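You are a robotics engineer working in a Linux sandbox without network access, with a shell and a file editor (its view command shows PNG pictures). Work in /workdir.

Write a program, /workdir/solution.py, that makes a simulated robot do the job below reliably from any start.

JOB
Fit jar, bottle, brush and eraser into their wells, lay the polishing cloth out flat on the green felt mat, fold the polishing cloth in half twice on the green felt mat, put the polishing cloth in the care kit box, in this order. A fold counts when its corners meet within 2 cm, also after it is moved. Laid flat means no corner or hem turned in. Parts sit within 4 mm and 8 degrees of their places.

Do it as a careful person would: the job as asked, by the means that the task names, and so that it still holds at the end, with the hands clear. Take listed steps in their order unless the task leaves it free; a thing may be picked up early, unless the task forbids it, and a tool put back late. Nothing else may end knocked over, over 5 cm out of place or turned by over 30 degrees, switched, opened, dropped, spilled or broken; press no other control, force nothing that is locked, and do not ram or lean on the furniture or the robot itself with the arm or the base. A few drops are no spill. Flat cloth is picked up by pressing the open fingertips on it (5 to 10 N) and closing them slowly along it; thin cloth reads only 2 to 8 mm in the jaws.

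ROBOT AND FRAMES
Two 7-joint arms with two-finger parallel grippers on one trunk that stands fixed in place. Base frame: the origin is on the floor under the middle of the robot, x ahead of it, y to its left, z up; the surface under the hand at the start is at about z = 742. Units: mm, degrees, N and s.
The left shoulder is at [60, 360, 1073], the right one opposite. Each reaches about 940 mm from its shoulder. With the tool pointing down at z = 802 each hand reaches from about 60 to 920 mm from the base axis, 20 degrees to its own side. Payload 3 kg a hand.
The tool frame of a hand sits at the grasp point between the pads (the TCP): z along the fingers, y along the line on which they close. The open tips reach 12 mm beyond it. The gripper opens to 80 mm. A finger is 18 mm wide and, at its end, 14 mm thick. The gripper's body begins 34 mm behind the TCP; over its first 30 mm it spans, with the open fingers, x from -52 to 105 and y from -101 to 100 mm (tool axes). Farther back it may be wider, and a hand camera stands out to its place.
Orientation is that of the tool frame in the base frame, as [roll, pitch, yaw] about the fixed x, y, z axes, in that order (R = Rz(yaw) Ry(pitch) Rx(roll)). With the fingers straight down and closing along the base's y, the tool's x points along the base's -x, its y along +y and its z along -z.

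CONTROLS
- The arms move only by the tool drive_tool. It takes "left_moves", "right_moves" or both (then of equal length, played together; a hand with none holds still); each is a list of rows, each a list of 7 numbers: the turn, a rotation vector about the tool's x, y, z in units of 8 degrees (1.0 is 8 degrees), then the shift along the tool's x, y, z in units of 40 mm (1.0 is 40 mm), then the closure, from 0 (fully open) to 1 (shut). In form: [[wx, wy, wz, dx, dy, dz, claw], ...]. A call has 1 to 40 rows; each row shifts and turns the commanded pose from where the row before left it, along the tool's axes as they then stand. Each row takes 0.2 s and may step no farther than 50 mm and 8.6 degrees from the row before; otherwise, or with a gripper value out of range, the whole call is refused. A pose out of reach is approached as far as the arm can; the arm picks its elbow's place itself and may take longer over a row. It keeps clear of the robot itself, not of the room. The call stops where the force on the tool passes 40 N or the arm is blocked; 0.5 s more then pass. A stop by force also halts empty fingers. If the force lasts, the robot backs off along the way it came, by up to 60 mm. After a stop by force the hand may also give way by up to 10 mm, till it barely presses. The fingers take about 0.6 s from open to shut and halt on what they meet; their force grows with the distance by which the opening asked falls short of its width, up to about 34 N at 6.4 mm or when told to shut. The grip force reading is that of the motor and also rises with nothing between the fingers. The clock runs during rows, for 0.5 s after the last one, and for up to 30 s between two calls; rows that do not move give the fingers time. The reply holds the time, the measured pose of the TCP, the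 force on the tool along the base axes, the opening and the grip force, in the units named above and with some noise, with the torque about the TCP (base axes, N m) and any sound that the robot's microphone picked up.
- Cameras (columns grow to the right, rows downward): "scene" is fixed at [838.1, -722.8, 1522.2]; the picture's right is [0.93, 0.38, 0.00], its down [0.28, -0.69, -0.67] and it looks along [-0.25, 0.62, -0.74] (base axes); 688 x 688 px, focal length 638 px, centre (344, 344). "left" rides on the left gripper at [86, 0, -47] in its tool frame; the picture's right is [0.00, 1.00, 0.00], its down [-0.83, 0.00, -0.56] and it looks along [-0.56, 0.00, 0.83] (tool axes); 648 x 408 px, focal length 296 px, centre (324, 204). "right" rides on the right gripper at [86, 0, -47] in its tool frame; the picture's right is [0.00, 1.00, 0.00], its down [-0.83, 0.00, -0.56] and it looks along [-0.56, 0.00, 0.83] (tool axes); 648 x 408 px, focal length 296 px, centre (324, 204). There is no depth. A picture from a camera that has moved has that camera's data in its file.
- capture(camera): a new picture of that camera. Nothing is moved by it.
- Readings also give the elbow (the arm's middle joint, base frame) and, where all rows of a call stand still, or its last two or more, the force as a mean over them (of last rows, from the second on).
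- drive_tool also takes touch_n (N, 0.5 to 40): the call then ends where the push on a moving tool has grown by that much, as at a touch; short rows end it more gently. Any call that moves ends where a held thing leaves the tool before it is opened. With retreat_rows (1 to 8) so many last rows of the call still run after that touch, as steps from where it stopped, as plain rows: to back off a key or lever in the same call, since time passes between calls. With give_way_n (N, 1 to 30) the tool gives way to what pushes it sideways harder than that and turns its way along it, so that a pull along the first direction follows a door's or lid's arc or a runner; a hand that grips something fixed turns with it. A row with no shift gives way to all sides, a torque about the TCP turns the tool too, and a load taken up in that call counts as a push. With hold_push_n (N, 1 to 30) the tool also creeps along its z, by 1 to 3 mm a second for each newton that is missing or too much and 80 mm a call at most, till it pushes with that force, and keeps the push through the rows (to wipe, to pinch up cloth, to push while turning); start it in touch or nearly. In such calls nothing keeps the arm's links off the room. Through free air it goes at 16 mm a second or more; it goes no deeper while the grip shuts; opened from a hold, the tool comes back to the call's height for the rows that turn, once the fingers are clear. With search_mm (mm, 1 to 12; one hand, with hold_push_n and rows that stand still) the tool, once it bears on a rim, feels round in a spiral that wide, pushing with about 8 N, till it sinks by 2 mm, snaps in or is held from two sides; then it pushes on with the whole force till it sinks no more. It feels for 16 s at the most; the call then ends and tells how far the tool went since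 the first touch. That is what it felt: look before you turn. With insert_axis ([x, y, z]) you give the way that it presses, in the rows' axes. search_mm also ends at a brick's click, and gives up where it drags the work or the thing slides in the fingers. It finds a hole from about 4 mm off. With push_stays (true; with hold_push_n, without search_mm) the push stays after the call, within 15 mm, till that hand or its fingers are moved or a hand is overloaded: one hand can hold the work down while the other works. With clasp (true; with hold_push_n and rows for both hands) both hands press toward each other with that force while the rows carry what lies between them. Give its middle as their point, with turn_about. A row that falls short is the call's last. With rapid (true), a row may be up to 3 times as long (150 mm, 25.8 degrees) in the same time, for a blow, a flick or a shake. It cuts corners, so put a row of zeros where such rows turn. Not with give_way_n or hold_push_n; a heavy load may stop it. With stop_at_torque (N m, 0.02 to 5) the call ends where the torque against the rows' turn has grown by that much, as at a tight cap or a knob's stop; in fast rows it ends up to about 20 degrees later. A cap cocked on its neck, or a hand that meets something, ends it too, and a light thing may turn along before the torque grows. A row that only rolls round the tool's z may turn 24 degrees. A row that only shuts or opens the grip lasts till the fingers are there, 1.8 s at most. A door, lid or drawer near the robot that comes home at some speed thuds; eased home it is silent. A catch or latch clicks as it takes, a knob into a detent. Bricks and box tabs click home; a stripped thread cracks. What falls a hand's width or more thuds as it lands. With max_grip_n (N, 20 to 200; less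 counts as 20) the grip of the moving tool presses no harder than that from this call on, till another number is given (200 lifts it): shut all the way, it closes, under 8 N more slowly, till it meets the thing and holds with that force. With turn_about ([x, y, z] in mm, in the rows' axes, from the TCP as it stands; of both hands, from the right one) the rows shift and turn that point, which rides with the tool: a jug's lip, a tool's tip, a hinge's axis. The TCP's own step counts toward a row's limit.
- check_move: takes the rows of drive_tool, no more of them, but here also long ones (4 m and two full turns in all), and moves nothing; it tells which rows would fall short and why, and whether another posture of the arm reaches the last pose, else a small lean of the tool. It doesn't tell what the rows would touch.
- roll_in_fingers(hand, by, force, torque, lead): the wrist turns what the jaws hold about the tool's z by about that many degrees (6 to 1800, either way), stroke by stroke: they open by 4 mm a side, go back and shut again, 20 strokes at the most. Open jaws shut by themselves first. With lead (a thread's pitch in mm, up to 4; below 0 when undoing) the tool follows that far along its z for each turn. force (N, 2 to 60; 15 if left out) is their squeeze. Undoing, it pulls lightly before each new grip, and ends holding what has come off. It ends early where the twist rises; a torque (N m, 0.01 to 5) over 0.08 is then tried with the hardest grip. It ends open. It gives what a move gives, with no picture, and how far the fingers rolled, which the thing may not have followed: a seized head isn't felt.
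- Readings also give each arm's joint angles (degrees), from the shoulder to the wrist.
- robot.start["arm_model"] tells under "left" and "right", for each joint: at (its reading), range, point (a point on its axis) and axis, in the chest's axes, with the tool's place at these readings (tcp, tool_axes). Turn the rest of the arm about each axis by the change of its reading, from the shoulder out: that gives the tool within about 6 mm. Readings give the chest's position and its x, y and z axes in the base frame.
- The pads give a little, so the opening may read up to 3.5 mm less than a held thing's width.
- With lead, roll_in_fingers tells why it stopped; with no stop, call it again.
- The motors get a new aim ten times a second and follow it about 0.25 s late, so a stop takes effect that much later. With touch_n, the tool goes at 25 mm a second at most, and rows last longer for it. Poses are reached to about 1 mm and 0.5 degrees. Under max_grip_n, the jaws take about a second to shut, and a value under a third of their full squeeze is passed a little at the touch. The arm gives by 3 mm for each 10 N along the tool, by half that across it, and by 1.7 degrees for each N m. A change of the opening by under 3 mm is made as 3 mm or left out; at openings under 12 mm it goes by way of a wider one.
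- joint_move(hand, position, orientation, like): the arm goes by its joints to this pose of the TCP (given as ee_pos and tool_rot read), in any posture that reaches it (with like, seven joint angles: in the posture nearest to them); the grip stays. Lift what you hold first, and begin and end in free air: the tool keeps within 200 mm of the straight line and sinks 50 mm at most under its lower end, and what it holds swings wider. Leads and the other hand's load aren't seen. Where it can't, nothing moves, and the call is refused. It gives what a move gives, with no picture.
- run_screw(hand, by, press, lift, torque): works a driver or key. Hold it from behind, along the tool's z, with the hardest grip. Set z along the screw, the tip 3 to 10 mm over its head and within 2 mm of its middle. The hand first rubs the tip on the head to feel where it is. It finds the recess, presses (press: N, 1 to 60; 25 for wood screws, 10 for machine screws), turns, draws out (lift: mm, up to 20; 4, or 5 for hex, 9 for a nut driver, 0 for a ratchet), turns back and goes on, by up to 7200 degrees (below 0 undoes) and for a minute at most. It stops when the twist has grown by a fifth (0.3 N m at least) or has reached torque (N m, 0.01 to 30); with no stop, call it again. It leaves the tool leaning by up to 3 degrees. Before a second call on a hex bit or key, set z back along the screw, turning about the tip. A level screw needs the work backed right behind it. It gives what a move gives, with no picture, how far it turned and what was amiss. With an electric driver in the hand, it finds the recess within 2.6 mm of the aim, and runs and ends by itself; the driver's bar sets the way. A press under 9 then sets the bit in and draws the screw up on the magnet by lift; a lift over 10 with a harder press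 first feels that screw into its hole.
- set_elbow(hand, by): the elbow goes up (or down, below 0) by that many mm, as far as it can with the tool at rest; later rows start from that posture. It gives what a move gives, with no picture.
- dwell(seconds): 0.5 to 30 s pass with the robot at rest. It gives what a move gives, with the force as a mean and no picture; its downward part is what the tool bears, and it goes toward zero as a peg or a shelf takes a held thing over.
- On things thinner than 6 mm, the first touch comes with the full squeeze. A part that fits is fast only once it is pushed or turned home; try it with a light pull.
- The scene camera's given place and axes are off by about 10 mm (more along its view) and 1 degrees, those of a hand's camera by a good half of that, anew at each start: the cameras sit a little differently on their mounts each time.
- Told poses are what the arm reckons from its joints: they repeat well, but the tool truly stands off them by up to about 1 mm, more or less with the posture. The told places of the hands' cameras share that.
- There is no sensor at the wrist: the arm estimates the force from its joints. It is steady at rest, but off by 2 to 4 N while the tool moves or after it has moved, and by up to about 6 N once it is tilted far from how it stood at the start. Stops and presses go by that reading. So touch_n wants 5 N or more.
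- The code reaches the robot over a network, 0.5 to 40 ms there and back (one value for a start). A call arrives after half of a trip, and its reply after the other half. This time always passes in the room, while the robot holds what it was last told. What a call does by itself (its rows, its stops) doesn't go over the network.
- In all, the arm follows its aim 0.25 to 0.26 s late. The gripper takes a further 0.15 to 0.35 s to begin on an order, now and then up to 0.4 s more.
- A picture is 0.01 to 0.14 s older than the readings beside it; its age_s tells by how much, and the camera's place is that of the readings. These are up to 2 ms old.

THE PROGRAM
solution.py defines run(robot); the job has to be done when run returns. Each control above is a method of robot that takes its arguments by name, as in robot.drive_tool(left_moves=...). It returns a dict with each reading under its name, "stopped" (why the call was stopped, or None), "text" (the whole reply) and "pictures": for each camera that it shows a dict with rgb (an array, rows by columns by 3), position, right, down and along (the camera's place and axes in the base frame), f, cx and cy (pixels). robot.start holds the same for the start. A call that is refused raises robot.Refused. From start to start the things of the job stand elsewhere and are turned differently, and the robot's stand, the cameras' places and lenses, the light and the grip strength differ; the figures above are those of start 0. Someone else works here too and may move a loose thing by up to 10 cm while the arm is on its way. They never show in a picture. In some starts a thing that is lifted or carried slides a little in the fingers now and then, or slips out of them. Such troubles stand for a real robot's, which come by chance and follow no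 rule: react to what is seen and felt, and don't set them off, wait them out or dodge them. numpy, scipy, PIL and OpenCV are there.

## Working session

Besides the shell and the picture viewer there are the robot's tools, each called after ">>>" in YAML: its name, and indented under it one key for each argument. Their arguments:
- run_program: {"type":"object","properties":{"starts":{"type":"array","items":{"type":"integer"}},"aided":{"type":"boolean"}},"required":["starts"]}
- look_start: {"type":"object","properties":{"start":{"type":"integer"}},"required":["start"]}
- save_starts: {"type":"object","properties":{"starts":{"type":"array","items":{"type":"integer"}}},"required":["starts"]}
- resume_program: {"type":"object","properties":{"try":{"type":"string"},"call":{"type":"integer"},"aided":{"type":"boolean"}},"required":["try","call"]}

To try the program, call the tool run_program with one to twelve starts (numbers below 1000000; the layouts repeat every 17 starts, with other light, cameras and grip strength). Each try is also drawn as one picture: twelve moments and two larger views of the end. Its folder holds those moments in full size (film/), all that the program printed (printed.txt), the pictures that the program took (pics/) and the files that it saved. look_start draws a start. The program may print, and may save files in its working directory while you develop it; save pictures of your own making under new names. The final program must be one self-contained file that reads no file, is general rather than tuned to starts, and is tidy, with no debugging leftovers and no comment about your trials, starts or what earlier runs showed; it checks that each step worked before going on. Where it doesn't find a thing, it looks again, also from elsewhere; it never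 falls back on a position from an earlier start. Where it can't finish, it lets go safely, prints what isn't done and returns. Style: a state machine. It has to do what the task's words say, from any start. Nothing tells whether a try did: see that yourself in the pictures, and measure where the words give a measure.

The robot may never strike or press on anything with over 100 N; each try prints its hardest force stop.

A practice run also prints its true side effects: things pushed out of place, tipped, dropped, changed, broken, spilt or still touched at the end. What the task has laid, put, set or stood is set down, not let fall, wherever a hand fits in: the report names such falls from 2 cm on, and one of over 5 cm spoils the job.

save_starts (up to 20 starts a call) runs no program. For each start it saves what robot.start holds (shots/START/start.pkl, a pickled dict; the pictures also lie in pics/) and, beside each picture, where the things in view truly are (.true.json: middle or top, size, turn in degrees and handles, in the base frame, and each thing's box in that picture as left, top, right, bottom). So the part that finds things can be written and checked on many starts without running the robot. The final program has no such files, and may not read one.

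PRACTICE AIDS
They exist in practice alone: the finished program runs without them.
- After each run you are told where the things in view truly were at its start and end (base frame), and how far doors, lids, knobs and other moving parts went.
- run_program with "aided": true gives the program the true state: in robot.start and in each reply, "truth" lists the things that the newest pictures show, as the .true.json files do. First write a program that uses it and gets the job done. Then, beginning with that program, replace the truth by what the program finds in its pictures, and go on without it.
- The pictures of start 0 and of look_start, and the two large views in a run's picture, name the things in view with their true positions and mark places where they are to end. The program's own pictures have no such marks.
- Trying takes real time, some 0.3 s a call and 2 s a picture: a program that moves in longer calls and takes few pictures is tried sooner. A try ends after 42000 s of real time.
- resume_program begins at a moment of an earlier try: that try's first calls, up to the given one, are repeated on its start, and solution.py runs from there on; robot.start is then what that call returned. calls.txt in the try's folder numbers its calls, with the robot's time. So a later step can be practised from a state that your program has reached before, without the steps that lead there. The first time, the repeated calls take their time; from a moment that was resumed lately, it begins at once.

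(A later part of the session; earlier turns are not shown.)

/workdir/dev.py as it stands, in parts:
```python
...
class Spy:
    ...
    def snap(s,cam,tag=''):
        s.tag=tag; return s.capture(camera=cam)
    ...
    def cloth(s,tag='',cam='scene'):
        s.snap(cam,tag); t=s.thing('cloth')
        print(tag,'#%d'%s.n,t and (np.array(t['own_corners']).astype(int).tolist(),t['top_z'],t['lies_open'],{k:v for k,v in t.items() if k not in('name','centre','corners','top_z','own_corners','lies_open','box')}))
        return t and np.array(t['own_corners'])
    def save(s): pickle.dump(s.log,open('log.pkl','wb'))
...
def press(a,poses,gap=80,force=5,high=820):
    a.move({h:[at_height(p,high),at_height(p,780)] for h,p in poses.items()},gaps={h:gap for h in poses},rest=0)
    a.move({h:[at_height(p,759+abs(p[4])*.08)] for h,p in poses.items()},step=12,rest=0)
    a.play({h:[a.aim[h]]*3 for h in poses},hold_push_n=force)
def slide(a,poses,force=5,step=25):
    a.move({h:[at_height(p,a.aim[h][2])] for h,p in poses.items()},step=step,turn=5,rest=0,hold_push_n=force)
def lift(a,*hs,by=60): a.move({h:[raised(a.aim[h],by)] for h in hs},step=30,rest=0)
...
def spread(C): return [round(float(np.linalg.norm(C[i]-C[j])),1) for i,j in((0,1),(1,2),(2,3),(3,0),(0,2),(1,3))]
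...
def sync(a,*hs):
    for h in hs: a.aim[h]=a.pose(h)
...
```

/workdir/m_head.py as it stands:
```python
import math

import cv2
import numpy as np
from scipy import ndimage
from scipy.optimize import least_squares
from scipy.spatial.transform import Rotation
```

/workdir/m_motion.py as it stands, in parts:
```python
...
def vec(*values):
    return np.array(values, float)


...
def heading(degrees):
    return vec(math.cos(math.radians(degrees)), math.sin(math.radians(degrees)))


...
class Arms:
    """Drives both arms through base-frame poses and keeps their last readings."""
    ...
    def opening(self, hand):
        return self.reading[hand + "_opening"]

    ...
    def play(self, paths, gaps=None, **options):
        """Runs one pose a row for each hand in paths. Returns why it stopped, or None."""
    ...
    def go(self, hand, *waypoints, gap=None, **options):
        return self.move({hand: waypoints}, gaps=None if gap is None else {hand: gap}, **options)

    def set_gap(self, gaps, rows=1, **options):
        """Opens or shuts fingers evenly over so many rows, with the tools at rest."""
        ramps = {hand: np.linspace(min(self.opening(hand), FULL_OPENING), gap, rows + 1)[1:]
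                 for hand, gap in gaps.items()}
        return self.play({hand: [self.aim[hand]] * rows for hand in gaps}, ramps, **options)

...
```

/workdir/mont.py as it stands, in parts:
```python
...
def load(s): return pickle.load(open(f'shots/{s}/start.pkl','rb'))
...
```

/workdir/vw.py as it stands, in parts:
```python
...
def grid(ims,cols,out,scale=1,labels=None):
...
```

```bash
cd /workdir; python3 vw.py runs/049_start10 3 0.8; cp v/a.jpg v/c.jpg; cat runs/049_start10/printed.txt; cat runs/045_start10/printed.txt; ls start0/pics; cat geo.py rect.py
```

```text
0 #1 ([[690, 81, 745], [701, 73, 748], [698, 74, 749], [683, 80, 743]], 761.0, 0.27, {})
straddle #5 ([[690, 81, 745], [701, 73, 748], [698, 74, 749], [683, 80, 743]], 761.0, 0.27, {})
[13.9, 3.3, 17.2, 7.3, 11.4, 19.9]
14 #7 ([[690, 81, 745], [699, 72, 749], [692, 73, 749], [683, 80, 743]], 760.0, 0.27, {})
[13.3, 7.1, 12.9, 7.3, 9.2, 18.9]
shut #10 ([[685, 80, 745], [692, 71, 748], [684, 73, 749], [678, 79, 743]], 765.0, 0.26, {})
4.2 [11.8, 8.3, 10.4, 7.3, 8.1, 16.9]
lifted #12 ([[670, 82, 745], [677, 73, 749], [669, 75, 749], [663, 81, 743]], 821.0, 0.21, {})
[12.1, 8.2, 10.4, 7.3, 8.1, 17.2]
hang #15 ([[672, 71, 756], [677, 66, 754], [680, 66, 767], [656, 81, 761]], 915.0, 0.08, {})
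[7.3, 13.3, 28.9, 19.5, 14.5, 26.7]
down #2 ([[689, 82, 745], [700, 74, 748], [699, 74, 750], [682, 81, 743]], 789.0, 0.26, {})
open #5 ([[690, 81, 745], [701, 73, 748], [699, 74, 749], [683, 80, 743]], 777.0, 0.25, {})
out #7 ([[690, 81, 745], [701, 73, 748], [698, 74, 749], [683, 80, 743]], 761.0, 0.27, {})
fold2 #10 ([[690, 81, 745], [701, 73, 748], [698, 74, 749], [683, 80, 743]], 761.0, 0.27, {})
[13.9, 3.3, 17.2, 7.3, 11.4, 19.9]
000_left.json
000_left.png
000_right.json
000_right.png
000_scene.json
000_scene.png
import pickle,numpy as np,cv2,sys
from scipy.spatial.transform import Rotation as Rot
from scipy.optimize import least_squares
from scipy import ndimage as ndi
L=pickle.load(open('runs/004_start0/log.pkl','rb'))
P=[l[2]['pictures']['right'] for l in L if l[1]=='right']
def proj(p,X,c):
    R=np.array([p['right'],p['down'],p['along']]).T
    d=(X-p['position']-R@c[:3])@(R@Rot.from_rotvec(c[3:6],degrees=True).as_matrix())
    n=d[:,:2]/d[:,2:]; n=n*(1+c[6]/100+c[7]/100*(n**2).sum(1,keepdims=True))
    return n*p['f']+[p['cx']-.5,p['cy']-.5]
def circ(x,y,r,z,n=36):
    a=np.arange(n)*2*np.pi/n; N=np.c_[np.cos(a),np.sin(a),0*a]; return N*r+[x,y,z],N
def rec(x,y,a,b,z,n=10):
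    t=np.linspace(-.8,.8,n); X=[];N=[]
    for s in(-1,1):
        X+=[np.c_[x+s*a/2+0*t,y+t*b/2,z+0*t],np.c_[x+t*a/2,y+s*b/2+0*t,z+0*t]]; N+=[np.tile([s,0,0],(n,1)),np.tile([0,s,0],(n,1))]
    return np.vstack(X),np.vstack(N)
names='z jx jy jr bx by br rx ry ra rb ex ey ea eb mx my ma mb mz'.split()
g0=np.array([762,757,-206,25.5,757,-263,17.5,772,-328,29,73,735,-328,19,51,710,35,416,896,742.])
def model(g):
    z=g[0]; A=[circ(*g[1:4],z),circ(*g[4:7],z),rec(*g[7:11],z),rec(*g[11:15],z),rec(*g[15:20],n=60)]
    return np.vstack([a[0] for a in A]),np.vstack([a[1] for a in A])
G=[cv2.GaussianBlur(cv2.cvtColor(p['rgb'],cv2.COLOR_RGB2GRAY).astype(np.float32),(0,0),.6) for p in P]
c=np.array([0,0,0,0,0,0,0,0.]); g=g0.copy()
# coarse start: shift that best lines the wells up
def measure(c,g,w):
    X,N=model(g); M=[]
    T=np.cross(N,[0,0,1.])
    for p,im in zip(P,G):
        u=proj(p,X,c); t=proj(p,X+T,c)-u; n=np.c_[t[:,1],-t[:,0]]; n/=np.linalg.norm(n,axis=1,keepdims=True)
        n*=np.sign(((proj(p,X+N,c)-u)*n).sum(1))[:,None]
        s=np.arange(-w,w+.01,.25); q=u[:,None]+s[None,:,None]*n[:,None]
        v=ndi.map_coordinates(im,[q[...,1],q[...,0]],order=1); d=ndi.gaussian_filter1d(v,2,axis=1,order=1)*4
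        k=d.argmax(1); m=d.max(1)
        ok=(m>4)&(k>0)&(k<len(s)-1)&(u[:,0]>w)&(u[:,0]<647-w)&(u[:,1]>w)&(u[:,1]<300)&((X-p['position'])@p['along']>50)
        ok[152:]&=m[152:]>25
        M.append((np.where(ok)[0],(u+s[k][:,None]*n)[ok],n[ok]))
    return M
def res(c,g,M):
    X,N=model(g); return [((proj(p,X[i],c)-u)*n).sum(1) for p,(i,u,n) in zip(P,M)]
for w,free,lens in[(16,0,0),(12,0,0),(8,0,0),(5,1,0),(3,1,0),(2,1,0),(2,1,1),(2,1,1)]:
    M=measure(c,g,w)
    def f(x): return np.r_[np.concatenate(res(x[:8],x[8:],M)),x[:6]/[5,5,5,.6,.6,.6]*.1,x[6:8]*(.1 if lens else 1e3),(x[8:]-g0)*(.01 if free else 30)]
    r=least_squares(f,np.r_[c,g],loss='cauchy',f_scale=max(.4,w/5)); c,g=r.x[:8],r.x[8:]
    print(w,c.round(2),np.median(abs(r.fun)).round(3)); 
    if free: print('   ',dict(zip(names,g.round(2).tolist())))
print([np.median(abs(a)).round(2) for a in res(c,g,M)])
X,N=model(g); ims=[]
for p in P[2:8]:
    im=cv2.resize(p['rgb'][:,:,::-1],None,fx=2,fy=2,interpolation=cv2.INTER_CUBIC)
    for u in proj(p,X,c)*2+.5:
        if abs(u).max()<3000: cv2.circle(im,tuple(u.round().astype(int)),1,(0,0,255),-1)
    ims.append(im[100:700,300:950])
import vw; vw.grid(ims,3,'v/a.jpg')
import pickle,numpy as np,cv2,sys
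def proj(p,X):
    d=X-p['position']; z=d@p['along']
    return np.stack([p['cx']+p['f']*(d@p['right'])/z,p['cy']+p['f']*(d@p['down'])/z],-1)
def rect(p,x0,x1,y0,y1,z,res):
    xs=np.arange(x1,x0,-res); ys=np.arange(y1,y0,-res)
    X=np.stack([*np.meshgrid(xs,ys,indexing='ij'),np.full((len(xs),len(ys)),z)],-1)
    uv=(proj(p,X)-.5).astype(np.float32)
    return cv2.remap(p['rgb'],uv[...,0],uv[...,1],cv2.INTER_CUBIC)
if __name__=='__main__':
    import glob
    L=pickle.load(open(sorted(glob.glob('runs/*'))[-1]+'/log.pkl','rb'))
    im=rect(L[4][2]['pictures']['right'],690,820,-390,-150,762,.2)[:,:,::-1].copy()
    for x in range(700,820,10): cv2.putText(im,str(x),(0,int((820-x)*5)),0,.4,(0,255,255),1); cv2.line(im,(30,(820-x)*5),(1200,(820-x)*5),(255,0,0),1)
    for y in range(-380,-150,20): cv2.putText(im,str(y),((-150-y)*5,12),0,.4,(0,255,255),1); cv2.line(im,((-150-y)*5,0),((-150-y)*5,650),(255,0,0),1)
    cv2.imwrite('v/b.jpg',im)
```

View /workdir/v/c.jpg

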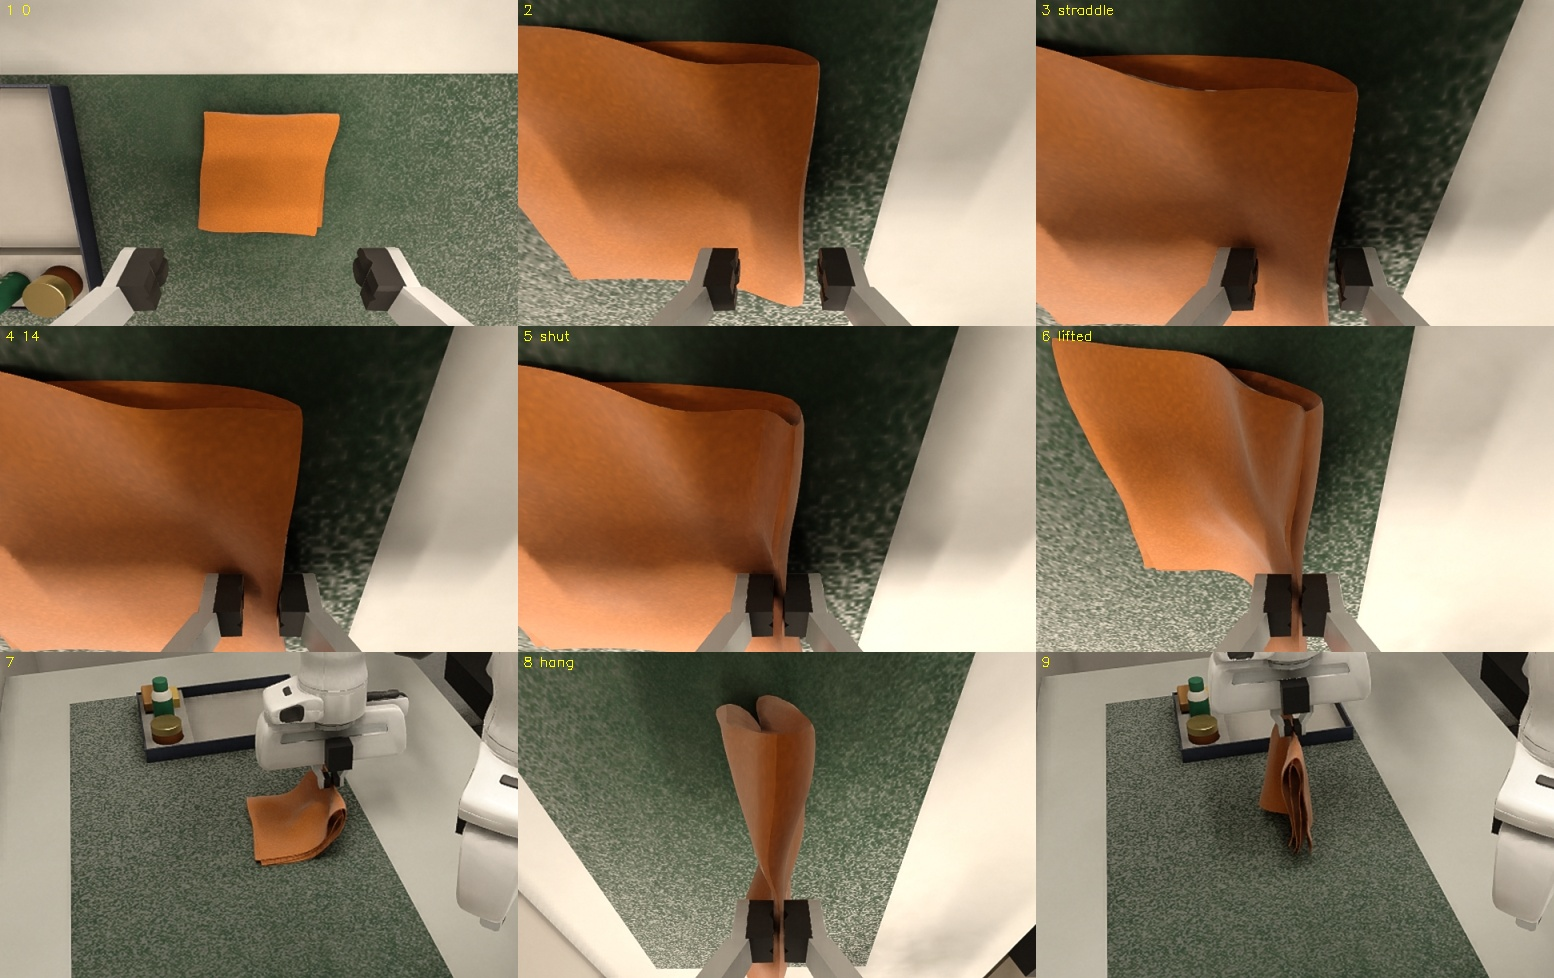

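View /workdir/start0/pics/000_scene.png

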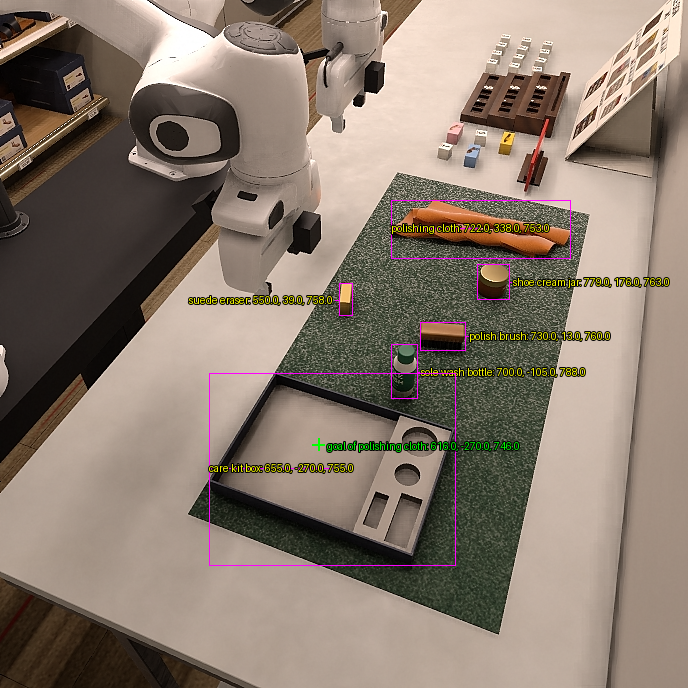

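```bash
cd /workdir; cat > solution.py <<'EOF'
exec(open('/workdir/dev.py').read())
import os
def run(robot):
    r=Spy(robot); a=Arms(r)
    n=int(os.path.basename(os.getcwd())[:3])
    try:
      if n==50:
        P=vec(628,5,0,-2.3,0,0)
        press(a,{'right':P},force=6); slide(a,{'right':vec(616,-30,0,90,0,0)},force=6); lift(a,'right'); sync(a,'right')
        a.go('right',vec(616,-30,950,0,-20,0)); C=r.cloth('turned','right'); print(spread(C)); r.snap('scene')
        u=heading(270); K=vec(616,-113)
        def at(s,z,t=0): return vec(*(K+u*s),z,0,0,t)
        a.go('right',at(-12,850),at(-12,790),gap=34); r.snap('right')
        a.go('right',at(-12,762),step=8)
        G=np.linspace(34,14,5)[1:]
        a.play({'right':[at(3-g/2,762) for g in G]},{'right':G})
        a.play({'right':[at(-1,762)]},{'right':0},max_grip_n=20); a.set_gap({'right':0}); print(a.opening('right'),spread(r.cloth('shut','right')))
        a.go('right',at(0,790),at(20,825,10),at(140,825,25),step=15); print(spread(r.cloth('wall','right'))); r.snap('scene')
        a.go('right',at(220,820,25),step=15); print(spread(r.cloth('wall2','right'))); r.snap('scene')
        a.go('right',at(265,800,25),at(280,786,25),step=15); print(spread(r.cloth('in','right'))); r.snap('scene')
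        a.set_gap({'right':20}); a.go('right',at(295,820,25),step=15)
      else:
        a.gap['right']=0
        def at(x,y,z,t=0): return vec(x,y,z,90,0,t)
        a.go('right',at(620,10,900),at(660,10,930),at(690,-320,940),step=25,rest=2); print(spread(r.cloth('hang','right'))); r.snap('scene')
        a.go('right',at(690,-320,900),at(640,-320,868,-8),at(610,-320,845,-15),at(570,-320,808,-25),at(540,-320,786,-25),step=15); print(spread(r.cloth('down','right'))); r.snap('scene')
        a.set_gap({'right':20}); a.go('right',at(520,-320,820,-25),step=15)
      a.go('right',vec(600,-320,950,0,-20,0),gap=80); print(spread(r.cloth('end','right'))); r.snap('scene')
    finally: r.save()
EOF
```

```text
(no output)
```

>>> resume_program:
  try: "045_start10"
  call: 222
  aided: true

```text
start 10: the program ran to its end; ended at 335 s after 29 calls; force stops 0; side effects: none; picture: runs/050_start10/film.png
truly, at the start (base frame, mm): shoe cream jar middle [737.0, -102.0, 763.0], turned 55.0 degrees; sole wash bottle middle [649.0, -152.0, 788.0], turned -33.0 degrees; polish brush middle [583.0, -143.0, 760.0], turned -86.0 degrees; suede eraser middle [587.0, -61.0, 758.0], turned -165.0 degrees; polishing cloth middle [727.0, 243.0, 753.0], its own corners [[623.0, 332.0, 744.0], [550.0, 220.0, 743.0], [834.0, 187.0, 743.0], [899.0, 280.0, 749.0]], 39% lying open; green felt mat top [710.0, -15.0, 742.0], turned 90.0 degrees; care kit box top [616.0, -320.0, 746.0], turned -90.0 degrees; care kit box middle [655.0, -320.0, 755.0], turned -90.0 degrees
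truly, at the end (base frame, mm): shoe cream jar middle [758.0, -256.0, 771.0], turned 28.0 degrees; sole wash bottle middle [757.0, -312.0, 796.0], turned -44.0 degrees; polish brush middle [775.0, -378.0, 768.0], turned -90.0 degrees; suede eraser middle [734.0, -379.0, 766.0], turned -90.0 degrees; polishing cloth middle [609.0, -327.0, 750.0], its own corners [[536.0, -252.0, 749.0], [544.0, -246.0, 753.0], [542.0, -257.0, 753.0], [537.0, -255.0, 747.0]], 28% lying open; green felt mat top [710.0, -15.0, 742.0], turned 90.0 degrees; care kit box top [616.0, -321.0, 746.0], turned -90.0 degrees; care kit box middle [655.0, -321.0, 755.0], turned -90.0 degrees; number one cube middle [580.0, 540.0, 754.0], turned -96.0 degrees; harbour style block middle [642.0, 545.0, 754.0], turned -87.0 degrees; dune style block middle [580.0, 630.0, 754.0], turned -90.0 degrees; number zero cube middle [642.0, 630.0, 754.0], turned -82.0 degrees; sale header middle [780.0, 560.0, 781.0], turned -90.0 degrees; meadow style block middle [704.0, 630.0, 754.0], turned -88.0 degrees; header rack middle [780.0, 560.0, 750.0], turned -90.0 degrees
turned #7 ([[538, 31, 745], [547, 42, 748], [545, 37, 749], [539, 24, 743]], 761.0, 0.26, {})
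[14.5, 5.5, 15.5, 7.3, 10.0, 20.3]
shut #15 ([[540, 25, 745], [549, 32, 749], [546, 23, 749], [540, 19, 743]], 765.0, 0.26, {})
4.0 [12.1, 9.5, 9.4, 6.3, 7.5, 16.9]
wall #17 ([[538, -133, 745], [546, -126, 749], [544, -136, 749], [538, -140, 743]], 825.0, 0.23, {})
[11.4, 10.2, 9.4, 7.3, 7.8, 17.2]
wall2 #20 ([[531, -226, 749], [539, -221, 760], [537, -230, 756], [532, -228, 747]], 820.0, 0.21, {})
[14.5, 10.0, 10.5, 3.0, 10.0, 16.3]
in #23 ([[536, -252, 749], [544, -246, 753], [542, -257, 753], [537, -255, 747]], 786.0, 0.26, {})
[10.8, 11.2, 8.1, 3.7, 8.8, 12.9]
end #28 ([[536, -252, 749], [544, -246, 753], [542, -257, 753], [537, -255, 747]], 762.0, 0.28, {})
[10.8, 11.2, 8.1, 3.7, 8.8, 12.9]
```

>>> resume_program:
  try: "049_start10"
  call: 234
  aided: true

```text
start 10: the program ran to its end; ended at 331 s after 11 calls; force stops 0; side effects: none; picture: runs/051_start10/film.png
truly, at the start (base frame, mm): shoe cream jar middle [737.0, -102.0, 763.0], turned 55.0 degrees; sole wash bottle middle [649.0, -152.0, 788.0], turned -33.0 degrees; polish brush middle [583.0, -143.0, 760.0], turned -86.0 degrees; suede eraser middle [587.0, -61.0, 758.0], turned -165.0 degrees; polishing cloth middle [727.0, 243.0, 753.0], its own corners [[623.0, 332.0, 744.0], [550.0, 220.0, 743.0], [834.0, 187.0, 743.0], [899.0, 280.0, 749.0]], 39% lying open; green felt mat top [710.0, -15.0, 742.0], turned 90.0 degrees; care kit box top [616.0, -320.0, 746.0], turned -90.0 degrees; care kit box middle [655.0, -320.0, 755.0], turned -90.0 degrees
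truly, at the end (base frame, mm): shoe cream jar middle [758.0, -256.0, 771.0], turned 28.0 degrees; sole wash bottle middle [757.0, -312.0, 796.0], turned -44.0 degrees; polish brush middle [775.0, -378.0, 768.0], turned -90.0 degrees; suede eraser middle [734.0, -379.0, 766.0], turned -90.0 degrees; polishing cloth middle [605.0, -319.0, 750.0], its own corners [[685.0, -249.0, 748.0], [686.0, -250.0, 753.0], [673.0, -246.0, 752.0], [666.0, -246.0, 747.0]], 28% lying open; green felt mat top [710.0, -15.0, 742.0], turned 90.0 degrees; care kit box top [616.0, -321.0, 746.0], turned -90.0 degrees; care kit box middle [655.0, -321.0, 755.0], turned -90.0 degrees; number one cube middle [580.0, 540.0, 754.0], turned -96.0 degrees; harbour style block middle [642.0, 545.0, 754.0], turned -87.0 degrees; dune style block middle [580.0, 630.0, 754.0], turned -90.0 degrees; number zero cube middle [642.0, 630.0, 754.0], turned -82.0 degrees; sale header middle [780.0, 560.0, 781.0], turned -90.0 degrees; meadow style block middle [704.0, 630.0, 754.0], turned -88.0 degrees; header rack middle [780.0, 560.0, 750.0], turned -90.0 degrees
hang #2 ([[701, -255, 780], [711, -260, 780], [714, -262, 792], [683, -247, 785]], 939.0, 0.08, {})
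[11.2, 12.5, 35.1, 20.3, 19.0, 31.3]
down #5 ([[685, -249, 748], [685, -250, 753], [672, -246, 752], [666, -246, 747]], 785.0, 0.25, {})
[5.1, 13.6, 7.8, 19.3, 13.9, 20.3]
end #10 ([[685, -249, 748], [686, -250, 753], [673, -246, 752], [666, -246, 747]], 767.0, 0.28, {})
[5.2, 13.6, 8.6, 19.3, 13.0, 21.3]
```

```bash
cd /workdir; python3 vw.py runs/050_start10 3 0.75; cat runs/050_start10/trace.txt | cut -c1-220
```

```text
#1 t=305.2 real 6 n=4   | r [629.1, 4.9, 780.3] [-179.8, 0.0, 177.6] F[1.8, -1.3, -0.6] T[0.1, 0.17, -0.05] o80.0 g0
#2 t=306.1 real 7 n=2   | r [628.5, 4.6, 759.8] [-179.8, 0.2, 177.6] F[1.8, -1.4, 1.5] T[0.28, 0.23, 0.07] o80.0 g0
#3 t=307.2 real 18 n=3 {'hold_push_n': 6}  | r [629.1, 4.9, 758.7] [179.8, 0.3, 177.7] F[0.3, -2.5, 5.6] T[0.36, 0.26, 0.05] o80.0 g0
#4 t=311.6 real 86 n=19 {'hold_push_n': 6}  | r [616.2, -29.1, 758.5] [179.8, -0.2, -90.3] F[2.6, 0.7, 6.1] T[0.31, 0.58, -0.28] o80.0 g0
#5 t=312.5 real 11 n=2   | r [615.9, -30.4, 815.0] [179.9, -0.3, -89.9] F[1.3, -0.6, -1.3] T[0.09, 0.19, -0.04] o80.0 g0
#6 t=315.6 real 11 n=13   | r [615.7, -29.8, 950.6] [-179.8, -20.0, 180.0] F[2.1, -0.9, -0.5] T[0.26, 0.25, -0.05] o80.0 g0
#7 pic 1 right turned
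#8 pic 2 scene 
#9 t=317.5 real 5 n=6   | r [615.7, -100.9, 790.6] [-179.8, 0.0, 179.9] F[1.0, -0.4, 0.5] T[0.13, 0.17, -0.09] o48.0 g0
#10 pic 3 right 
#11 t=319.6 real 17 n=5   | r [615.7, -101.1, 762.3] [-179.8, -0.1, 179.8] F[2.2, -1.5, 0.2] T[0.3, 0.2, 0.02] o33.2 g0
#12 t=321.3 real 22 n=4   | r [616.0, -108.7, 762.4] [-179.8, 0.0, 179.9] F[1.1, -0.8, 0.2] T[0.13, 0.27, -0.04] o14.2 g0
#13 t=322.5 real 17 n=1 {'max_grip_n': 20}  | r [615.9, -111.5, 762.8] [-179.8, 0.1, 179.8] F[0.6, -0.6, 2.0] T[0.02, 0.2, -0.09] o3.6 g37
#14 t=323.7 real 15 n=1   | r [615.9, -111.5, 763.0] [-179.8, 0.1, 179.8] F[0.6, -0.4, 0.7] T[0.02, 0.13, -0.11] o4.0 g23
#15 pic 4 right shut
#16 t=327.1 real 55 n=14   | r [615.6, -253.2, 825.8] [155.0, 0.0, 179.9] F[2.0, -0.5, 0.5] T[0.0, 0.35, -0.01] o4.0 g22
#17 pic 5 right wall
#18 pic 6 scene 
#19 t=329.1 real 31 n=7   | r [615.1, -333.2, 820.9] [155.0, 0.0, 179.9] F[1.4, -1.2, -0.8] T[0.24, 0.22, -0.01] o4.0 g22
#20 pic 7 right wall2
#21 pic 8 scene 
#22 t=331.1 real 31 n=7   | r [615.6, -393.1, 786.8] [155.0, 0.0, 179.9] F[1.4, -1.0, -0.5] T[0.25, 0.34, 0.03] o4.0 g23
#23 pic 9 right in
#24 pic 10 scene 
#25 t=332.2 real 16 n=1   | r [615.6, -393.0, 786.9] [155.0, 0.0, 179.9] F[1.4, -1.1, -0.4] T[0.28, 0.35, 0.03] o19.8 g0
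#26 t=333.6 real 13 n=4   | r [615.4, -408.2, 820.7] [155.0, 0.0, 179.9] F[1.7, -1.9, -0.6] T[0.37, 0.28, 0.0] o19.8 g0
#27 t=335.3 real 4 n=6   | r [599.9, -320.3, 951.1] [-179.7, -19.9, 179.5] F[1.6, -1.5, 1.8] T[0.24, 0.16, -0.13] o79.6 g0
#28 pic 11 right end
#29 pic 12 scene 
```

View /workdir/v/a.jpg

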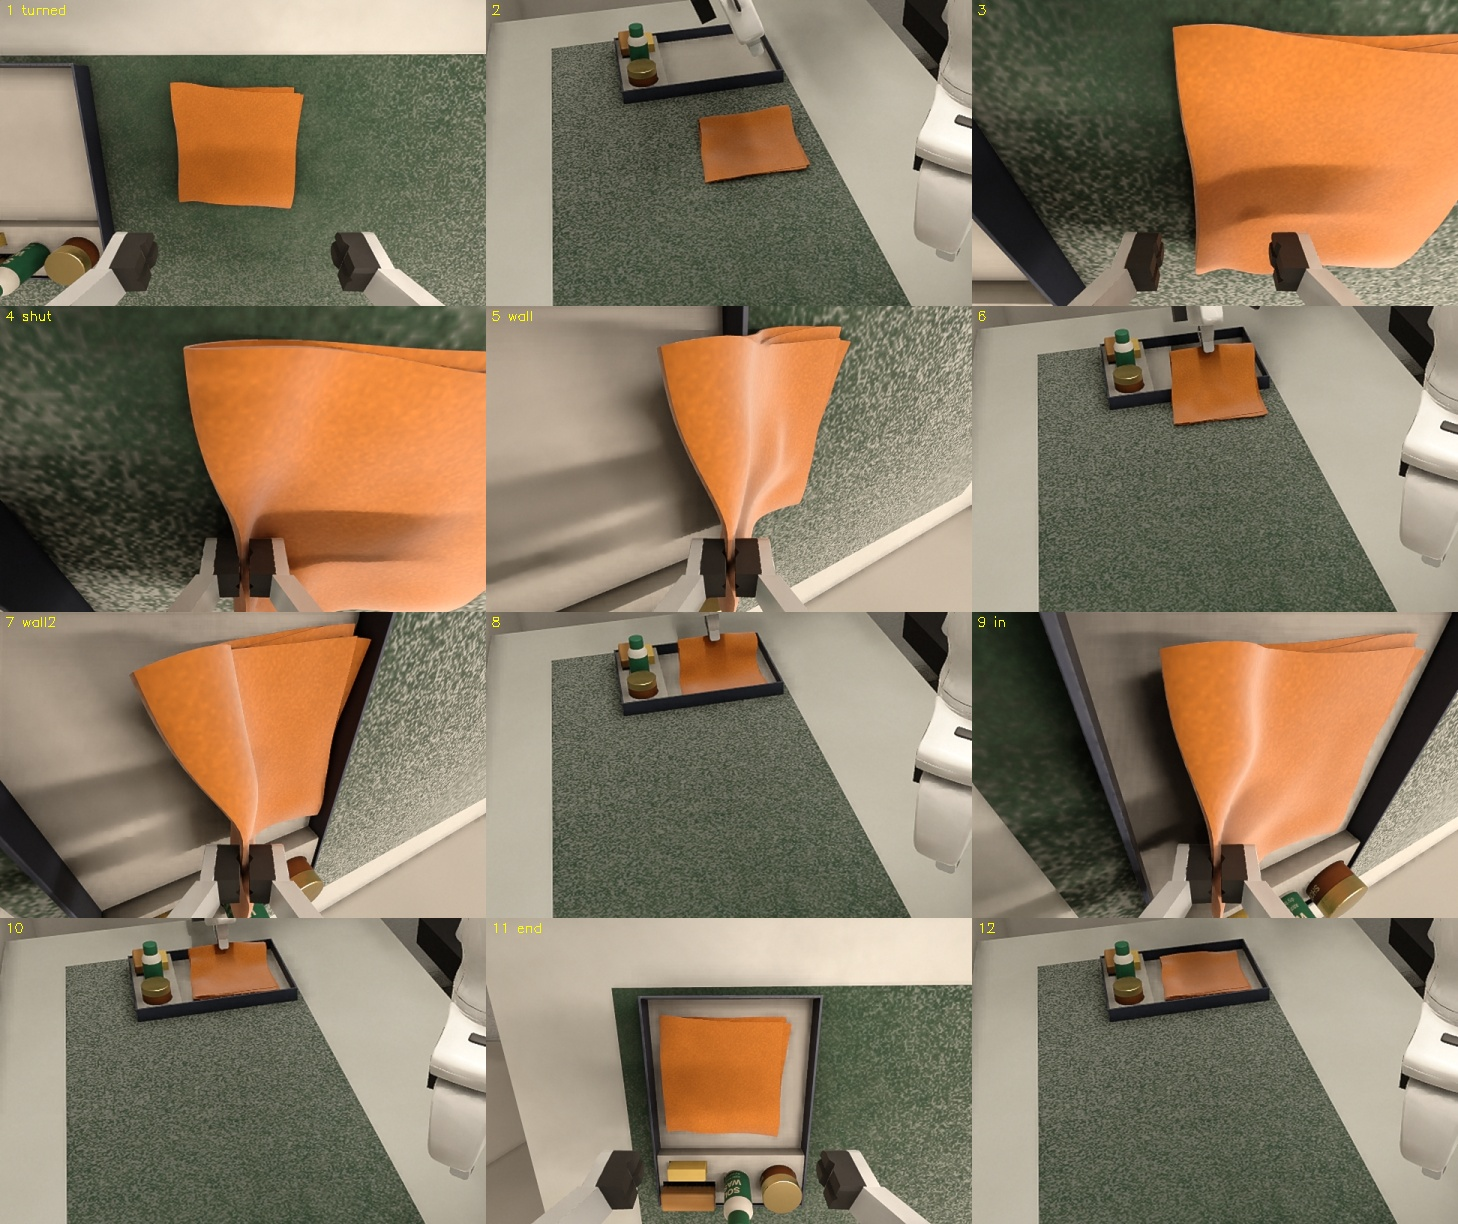

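```bash
cd /workdir; cat shots/3/pics/*right*.true.json | head -c 2500; echo; ls shots/3/pics; cat runs/006_start10/solution.py; python3 - <<'EOF'
import pickle,cv2,numpy as np
from vw import grid
ims=[]
for s in range(12):
    p=pickle.load(open(f'shots/{s}/start.pkl','rb'))['pictures']['right']
    ims.append(p['rgb'][::-1,::-1,::-1])
grid(ims,3,'v/a.jpg',.8,list(range(12)))
EOF
```

```text
{"time_s": 0.0, "things": [{"name": "shoe cream jar", "centre": [721.0, 160.0, 763.0], "size": [50.0, 50.0, 43.0], "yaw": -170.0, "tilt": 0, "foot_top_z": [742.0, 785.0], "box": [528, 236, 590, 286]}, {"name": "sole wash bottle", "centre": [563.0, -6.0, 788.0], "size": [34.0, 34.0, 92.0], "yaw": 32.0, "tilt": 0, "foot_top_z": [742.0, 834.0], "box": [440, 125, 511, 194]}, {"name": "polish brush", "centre": [727.0, 20.0, 760.0], "size": [72.0, 28.0, 36.0], "yaw": -111.0, "tilt": 0, "foot_top_z": [742.0, 778.0], "box": [420, 240, 481, 283]}, {"name": "suede eraser", "centre": [626.0, 75.0, 758.0], "size": [50.0, 18.0, 32.0], "yaw": 134.0, "tilt": 0, "foot_top_z": [742.0, 774.0], "box": [488, 174, 550, 221]}, {"name": "polishing cloth", "centre": [723.0, 269.0, 753.0], "corners": [[615.0, 352.0, 744.0], [557.0, 207.0, 754.0], [857.0, 224.0, 762.0], [892.0, 317.0, 747.0]], "top_z": 774.0, "own_corners": [[615.0, 352.0, 744.0], [546.0, 240.0, 743.0], [833.0, 218.0, 743.0], [892.0, 317.0, 747.0]], "lies_open": 0.38, "box": [554, 160, 648, 334]}, {"name": "green felt mat", "top": [710.0, 35.0, 742.0], "size": [896.0, 416.0], "yaw": 90.0}, {"name": "care kit box", "top": [616.0, -270.0, 746.0], "size": [198.0, 200.0], "yaw": -90.0}, {"name": "care kit box", "centre": [655.0, -270.0, 755.0], "size": [206.0, 286.0, 26.0], "yaw": -90.0, "tilt": 0, "foot_top_z": [742.0, 768.0], "box": [81, 89,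 312, 299]}]}
000_left.json
000_left.png
000_left.true.json
000_right.json
000_right.png
000_right.true.json
000_scene.json
000_scene.png
000_scene.true.json
exec(open('/workdir/dev.py').read())
WELL={'jar':(102,66),'bottle':(102,8),'brush':(118,-58),'eraser':(80,-58)}
def run(robot):
    r=Spy(robot); a=Arms(r)
    try:
        T={n:r.thing(n) for n in WELL}; box=np.array(r.thing('box')['centre'][:2])
        h='right'
        a.go('left',vec(400,400,1000,0,0,0))
        for n,grip,width,pitch,off,pyaw in[('jar',37,50,0,0,0),('bottle',62,34,0,0,0),('brush',36,28,0,14,90),('eraser',36,50,-25,0,180)]:
            t=T[n]; c=np.array(t['centre'][:2])
            if n in('jar','bottle'): ys=[bearing(c-SHOULDERS[h][:2])]
            else: ys=[t['yaw']+(90 if n=='eraser' else 0)+k*180 for k in range(-2,3)]
            P=max([vec(*(c-off*heading(y)),742+grip,y,pitch,0) for y in ys],key=lambda p:min(reach_margin(h,p),40)-abs(p[3]-pyaw)*.05)
            W=vec(*(box+WELL[n]-off*heading(pyaw)),746+grip,pyaw,pitch,0)
            print(n,P,reach_margin(h,P),W,reach_margin(h,W))
            a.go(h,at_height(P,880),gap=min(80,width+24)); r.snap(h,n+' hover')
            a.go(h,raised(P,30),step=30,rest=1); r.snap(h,n+' near'); a.go(h,P,step=15); a.home_in(h,P)
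            a.set_gap({h:0},max_grip_n=30); r.snap(h,n+' grip')
            a.go(h,at_height(P,880),at_height(W,880),raised(W,45),step=30); r.snap(h,n+' above')
            a.go(h,raised(W,22),step=15); print('miss',a.home_in(h,raised(W,22),tool_axes(W).T@vec(0,0,-grip))); r.snap(h,n+' rim')
            s=a.go(h,a.aim[h]+vec(0,0,-25,0,0,0),step=3,rest=0,touch_n=6)
            print(n,'left',a.pose(h)[2]-W[2],a.force(h))
            if a.pose(h)[2]-W[2]>3:
                ax=(tool_axes(W).T@vec(0,0,-1)).tolist()
                a.play({h:[a.aim[h]]*3},hold_push_n=8,search_mm=4,insert_axis=ax)
                print(n,'searched',a.pose(h)-W,a.force(h))
            r.snap(h,n+' in')
            a.set_gap({h:a.opening(h)+6}); a.go(h,at_height(a.aim[h],880),step=30); r.snap(h,n+' done'); print(r.thing(n))
        a.go(h,vec(400,-400,1000,0,0,0),gap=80); r.cloth('end')
    finally: r.save()
```

View /workdir/v/a.jpg

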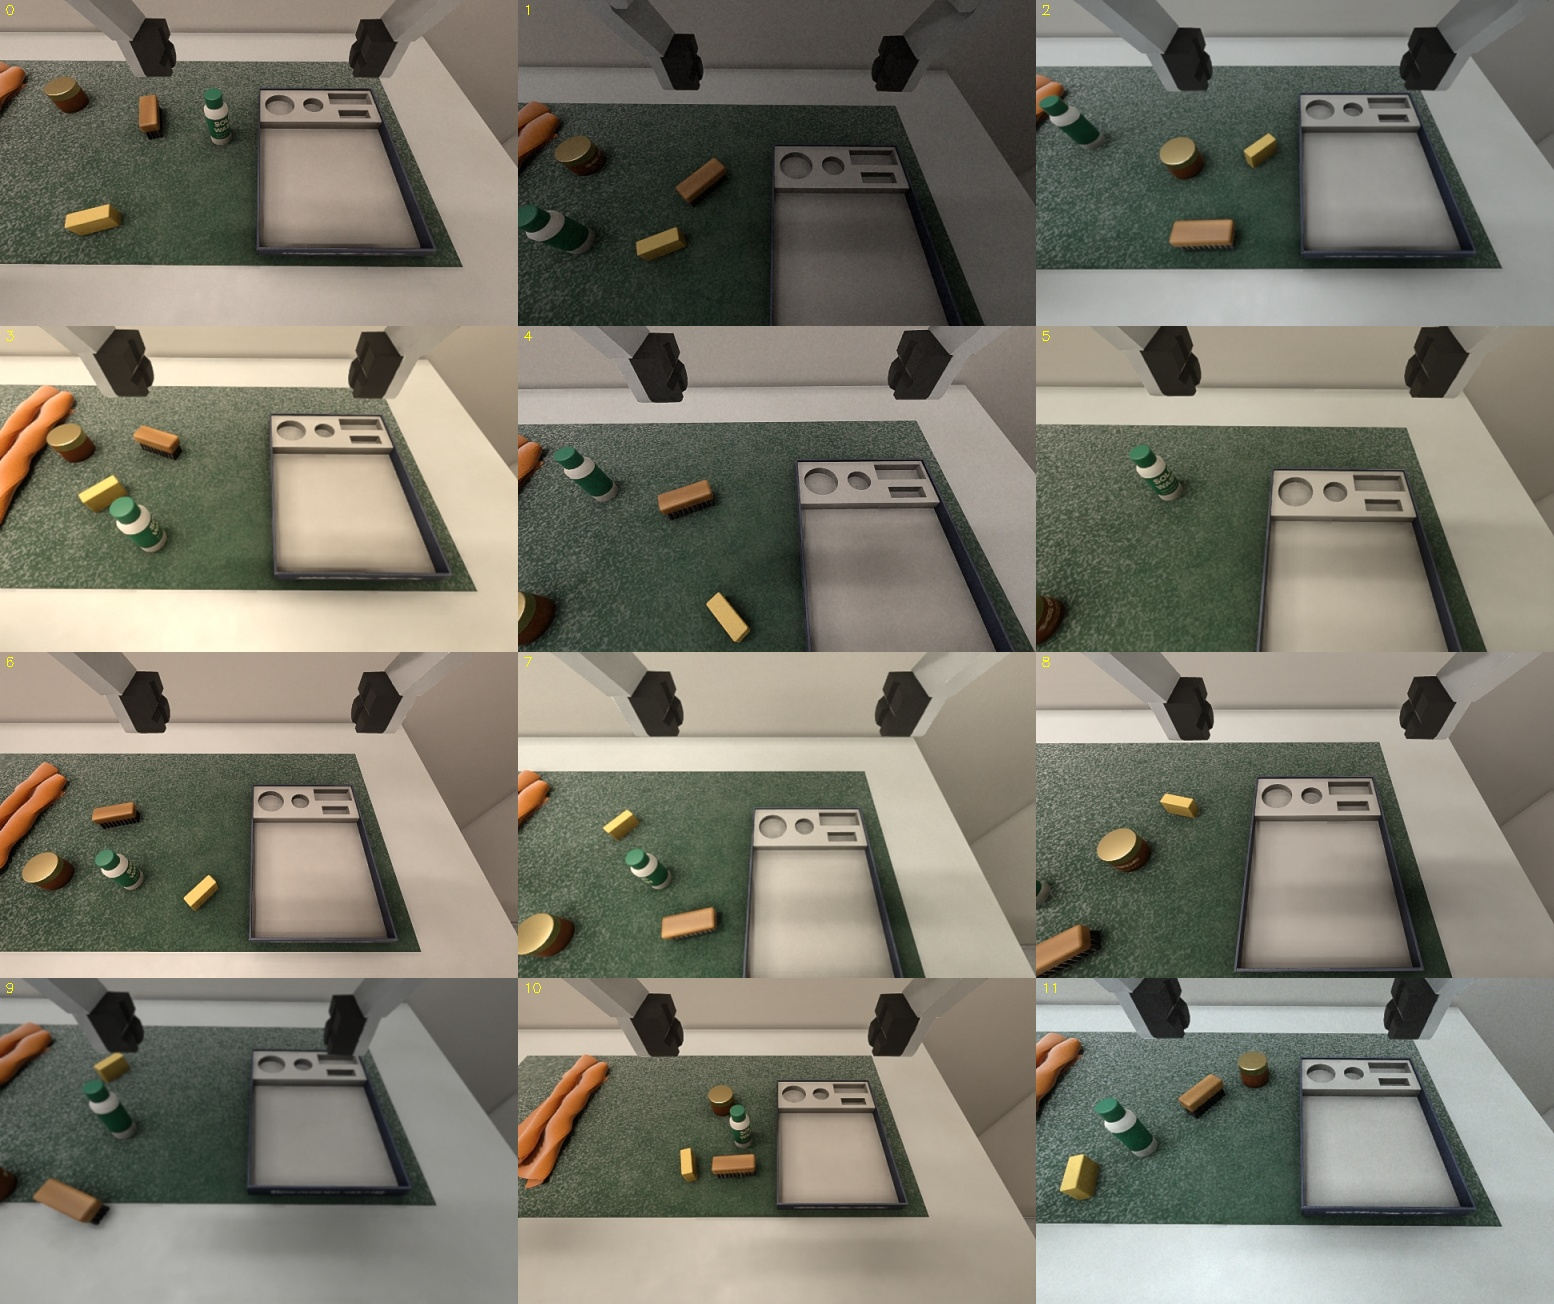

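```bash
cd /workdir; python3 - <<'EOF'
import pickle,cv2,numpy as np
from vw import grid
L=pickle.load(open('runs/006_start10/log.pkl','rb'))
S=[l for l in L if l[1]=='right' and l[0]!='start' and 'done' not in l[0] and ' in' not in l[0]]
grid([l[2]['pictures']['right']['rgb'][60:,124:524,::-1] for l in S],5,'v/a.jpg',1,[l[0] for l in S])
import json
for s in range(17):
    T={t['name']+('c' if 'centre' in t else ''):t for c in('scene','right','left') for t in json.load(open(f'shots/{s}/pics/000_{c}.true.json'))['things']}
    m=T['green felt mat']['top']; b=T['care kit boxc']
    print(s,m,b['centre'],b['yaw'],*[(k.split()[-1][:-1],T[k]['centre'][:2],T[k]['yaw']) for k in T if any(w in k for w in('jar','bottle','brush','eraser'))],T['polishing clothc']['centre'][:2])
EOF
```

```text
0 [710.0, 35.0, 742.0] [655.0, -270.0, 755.0] -90.0 ('jar', [779.0, 176.0], 117.0) ('bottle', [700.0, -105.0], -44.0) ('brush', [730.0, 13.0], -164.0) ('eraser', [550.0, 39.0], -73.0) [722.0, 338.0]
1 [710.0, 35.0, 742.0] [655.0, -270.0, 755.0] -90.0 ('jar', [771.0, 137.0], 8.0) ('bottle', [644.0, 92.0], 176.0) ('brush', [727.0, -63.0], -42.0) ('eraser', [636.0, -26.0], 113.0) [732.0, 289.0]
2 [710.0, -65.0, 742.0] [655.0, -370.0, 755.0] -90.0 ('jar', [651.0, -90.0], 116.0) ('bottle', [700.0, 81.0], -176.0) ('brush', [536.0, -148.0], -88.0) ('eraser', [670.0, -206.0], -46.0) [694.0, 240.0]
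3 [710.0, 35.0, 742.0] [655.0, -270.0, 755.0] -90.0 ('jar', [721.0, 160.0], -170.0) ('bottle', [563.0, -6.0], 32.0) ('brush', [727.0, 20.0], -111.0) ('eraser', [626.0, 75.0], 134.0) [723.0, 269.0]
4 [710.0, -65.0, 742.0] [655.0, -370.0, 755.0] -90.0 ('jar', [574.0, 50.0], 173.0) ('bottle', [753.0, 34.0], 107.0) ('brush', [727.0, -106.0], 113.0) ('eraser', [575.0, -182.0], 45.0) [705.0, 216.0]
5 [710.0, 35.0, 742.0] [655.0, -270.0, 755.0] -90.0 ('jar', [588.0, 87.0], 40.0) ('bottle', [768.0, -9.0], -25.0) ('brush', [497.0, -53.0], 88.0) ('eraser', [638.0, 172.0], -173.0) [704.0, 322.0]
6 [710.0, -65.0, 742.0] [655.0, -370.0, 755.0] -90.0 ('jar', [612.0, 60.0], 175.0) ('bottle', [605.0, -69.0], 27.0) ('brush', [724.0, -10.0], 103.0) ('eraser', [579.0, -191.0], 137.0) [695.0, 200.0]
7 [710.0, -65.0, 742.0] [655.0, -370.0, 755.0] -90.0 ('jar', [579.0, 15.0], 118.0) ('bottle', [666.0, -115.0], -130.0) ('brush', [592.0, -186.0], 101.0) ('eraser', [764.0, -23.0], 144.0) [734.0, 223.0]
8 [760.0, 35.0, 742.0] [705.0, -270.0, 755.0] -90.0 ('jar', [708.0, 9.0], -91.0) ('bottle', [650.0, 121.0], -131.0) ('brush', [580.0, 39.0], 120.0) ('eraser', [791.0, -45.0], 76.0) [785.0, 337.0]
9 [710.0, -115.0, 742.0] [655.0, -420.0, 755.0] -90.0 ('jar', [517.0, 17.0], 84.0) ('bottle', [618.0, -121.0], 137.0) ('brush', [494.0, -106.0], -112.0) ('eraser', [749.0, -63.0], -33.0) [725.0, 167.0]
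10 [710.0, -15.0, 742.0] [655.0, -320.0, 755.0] -90.0 ('jar', [737.0, -102.0], 55.0) ('bottle', [649.0, -152.0], -33.0) ('brush', [583.0, -143.0], -86.0) ('eraser', [587.0, -61.0], -165.0) [727.0, 243.0]
11 [710.0, 35.0, 742.0] [655.0, -270.0, 755.0] -90.0 ('jar', [764.0, -85.0], 102.0) ('bottle', [612.0, 65.0], -176.0) ('brush', [702.0, -7.0], -34.0) ('eraser', [555.0, 121.0], -164.0) [719.0, 317.0]
12 [710.0, -65.0, 742.0] [655.0, -370.0, 755.0] -90.0 ('jar', [666.0, 25.0], -87.0) ('bottle', [520.0, -205.0], 9.0) ('brush', [651.0, -115.0], 160.0) ('eraser', [566.0, -117.0], -175.0) [714.0, 209.0]
13 [760.0, -15.0, 742.0] [705.0, -320.0, 755.0] -90.0 ('jar', [706.0, 69.0], 170.0) ('bottle', [784.0, -78.0], -11.0) ('brush', [726.0, -147.0], -179.0) ('eraser', [636.0, 81.0], 128.0) [753.0, 277.0]
14 [710.0, -115.0, 742.0] [655.0, -420.0, 755.0] -90.0 ('jar', [715.0, -62.0], 164.0) ('bottle', [607.0, -32.0], -163.0) ('brush', [508.0, -128.0], 117.0) ('eraser', [784.0, -142.0], -76.0) [694.0, 143.0]
15 [710.0, 35.0, 742.0] [655.0, -270.0, 755.0] -90.0 ('jar', [718.0, -70.0], -51.0) ('bottle', [577.0, 77.0], -21.0) ('brush', [578.0, -12.0], -5.0) ('eraser', [709.0, 53.0], -177.0) [725.0, 266.0]
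16 [710.0, -65.0, 742.0] [655.0, -370.0, 755.0] -90.0 ('jar', [576.0, -161.0], -24.0) ('bottle', [564.0, -26.0], 89.0) ('brush', [755.0, -20.0], 97.0) ('eraser', [730.0, -127.0], -45.0) [741.0, 130.0]
```

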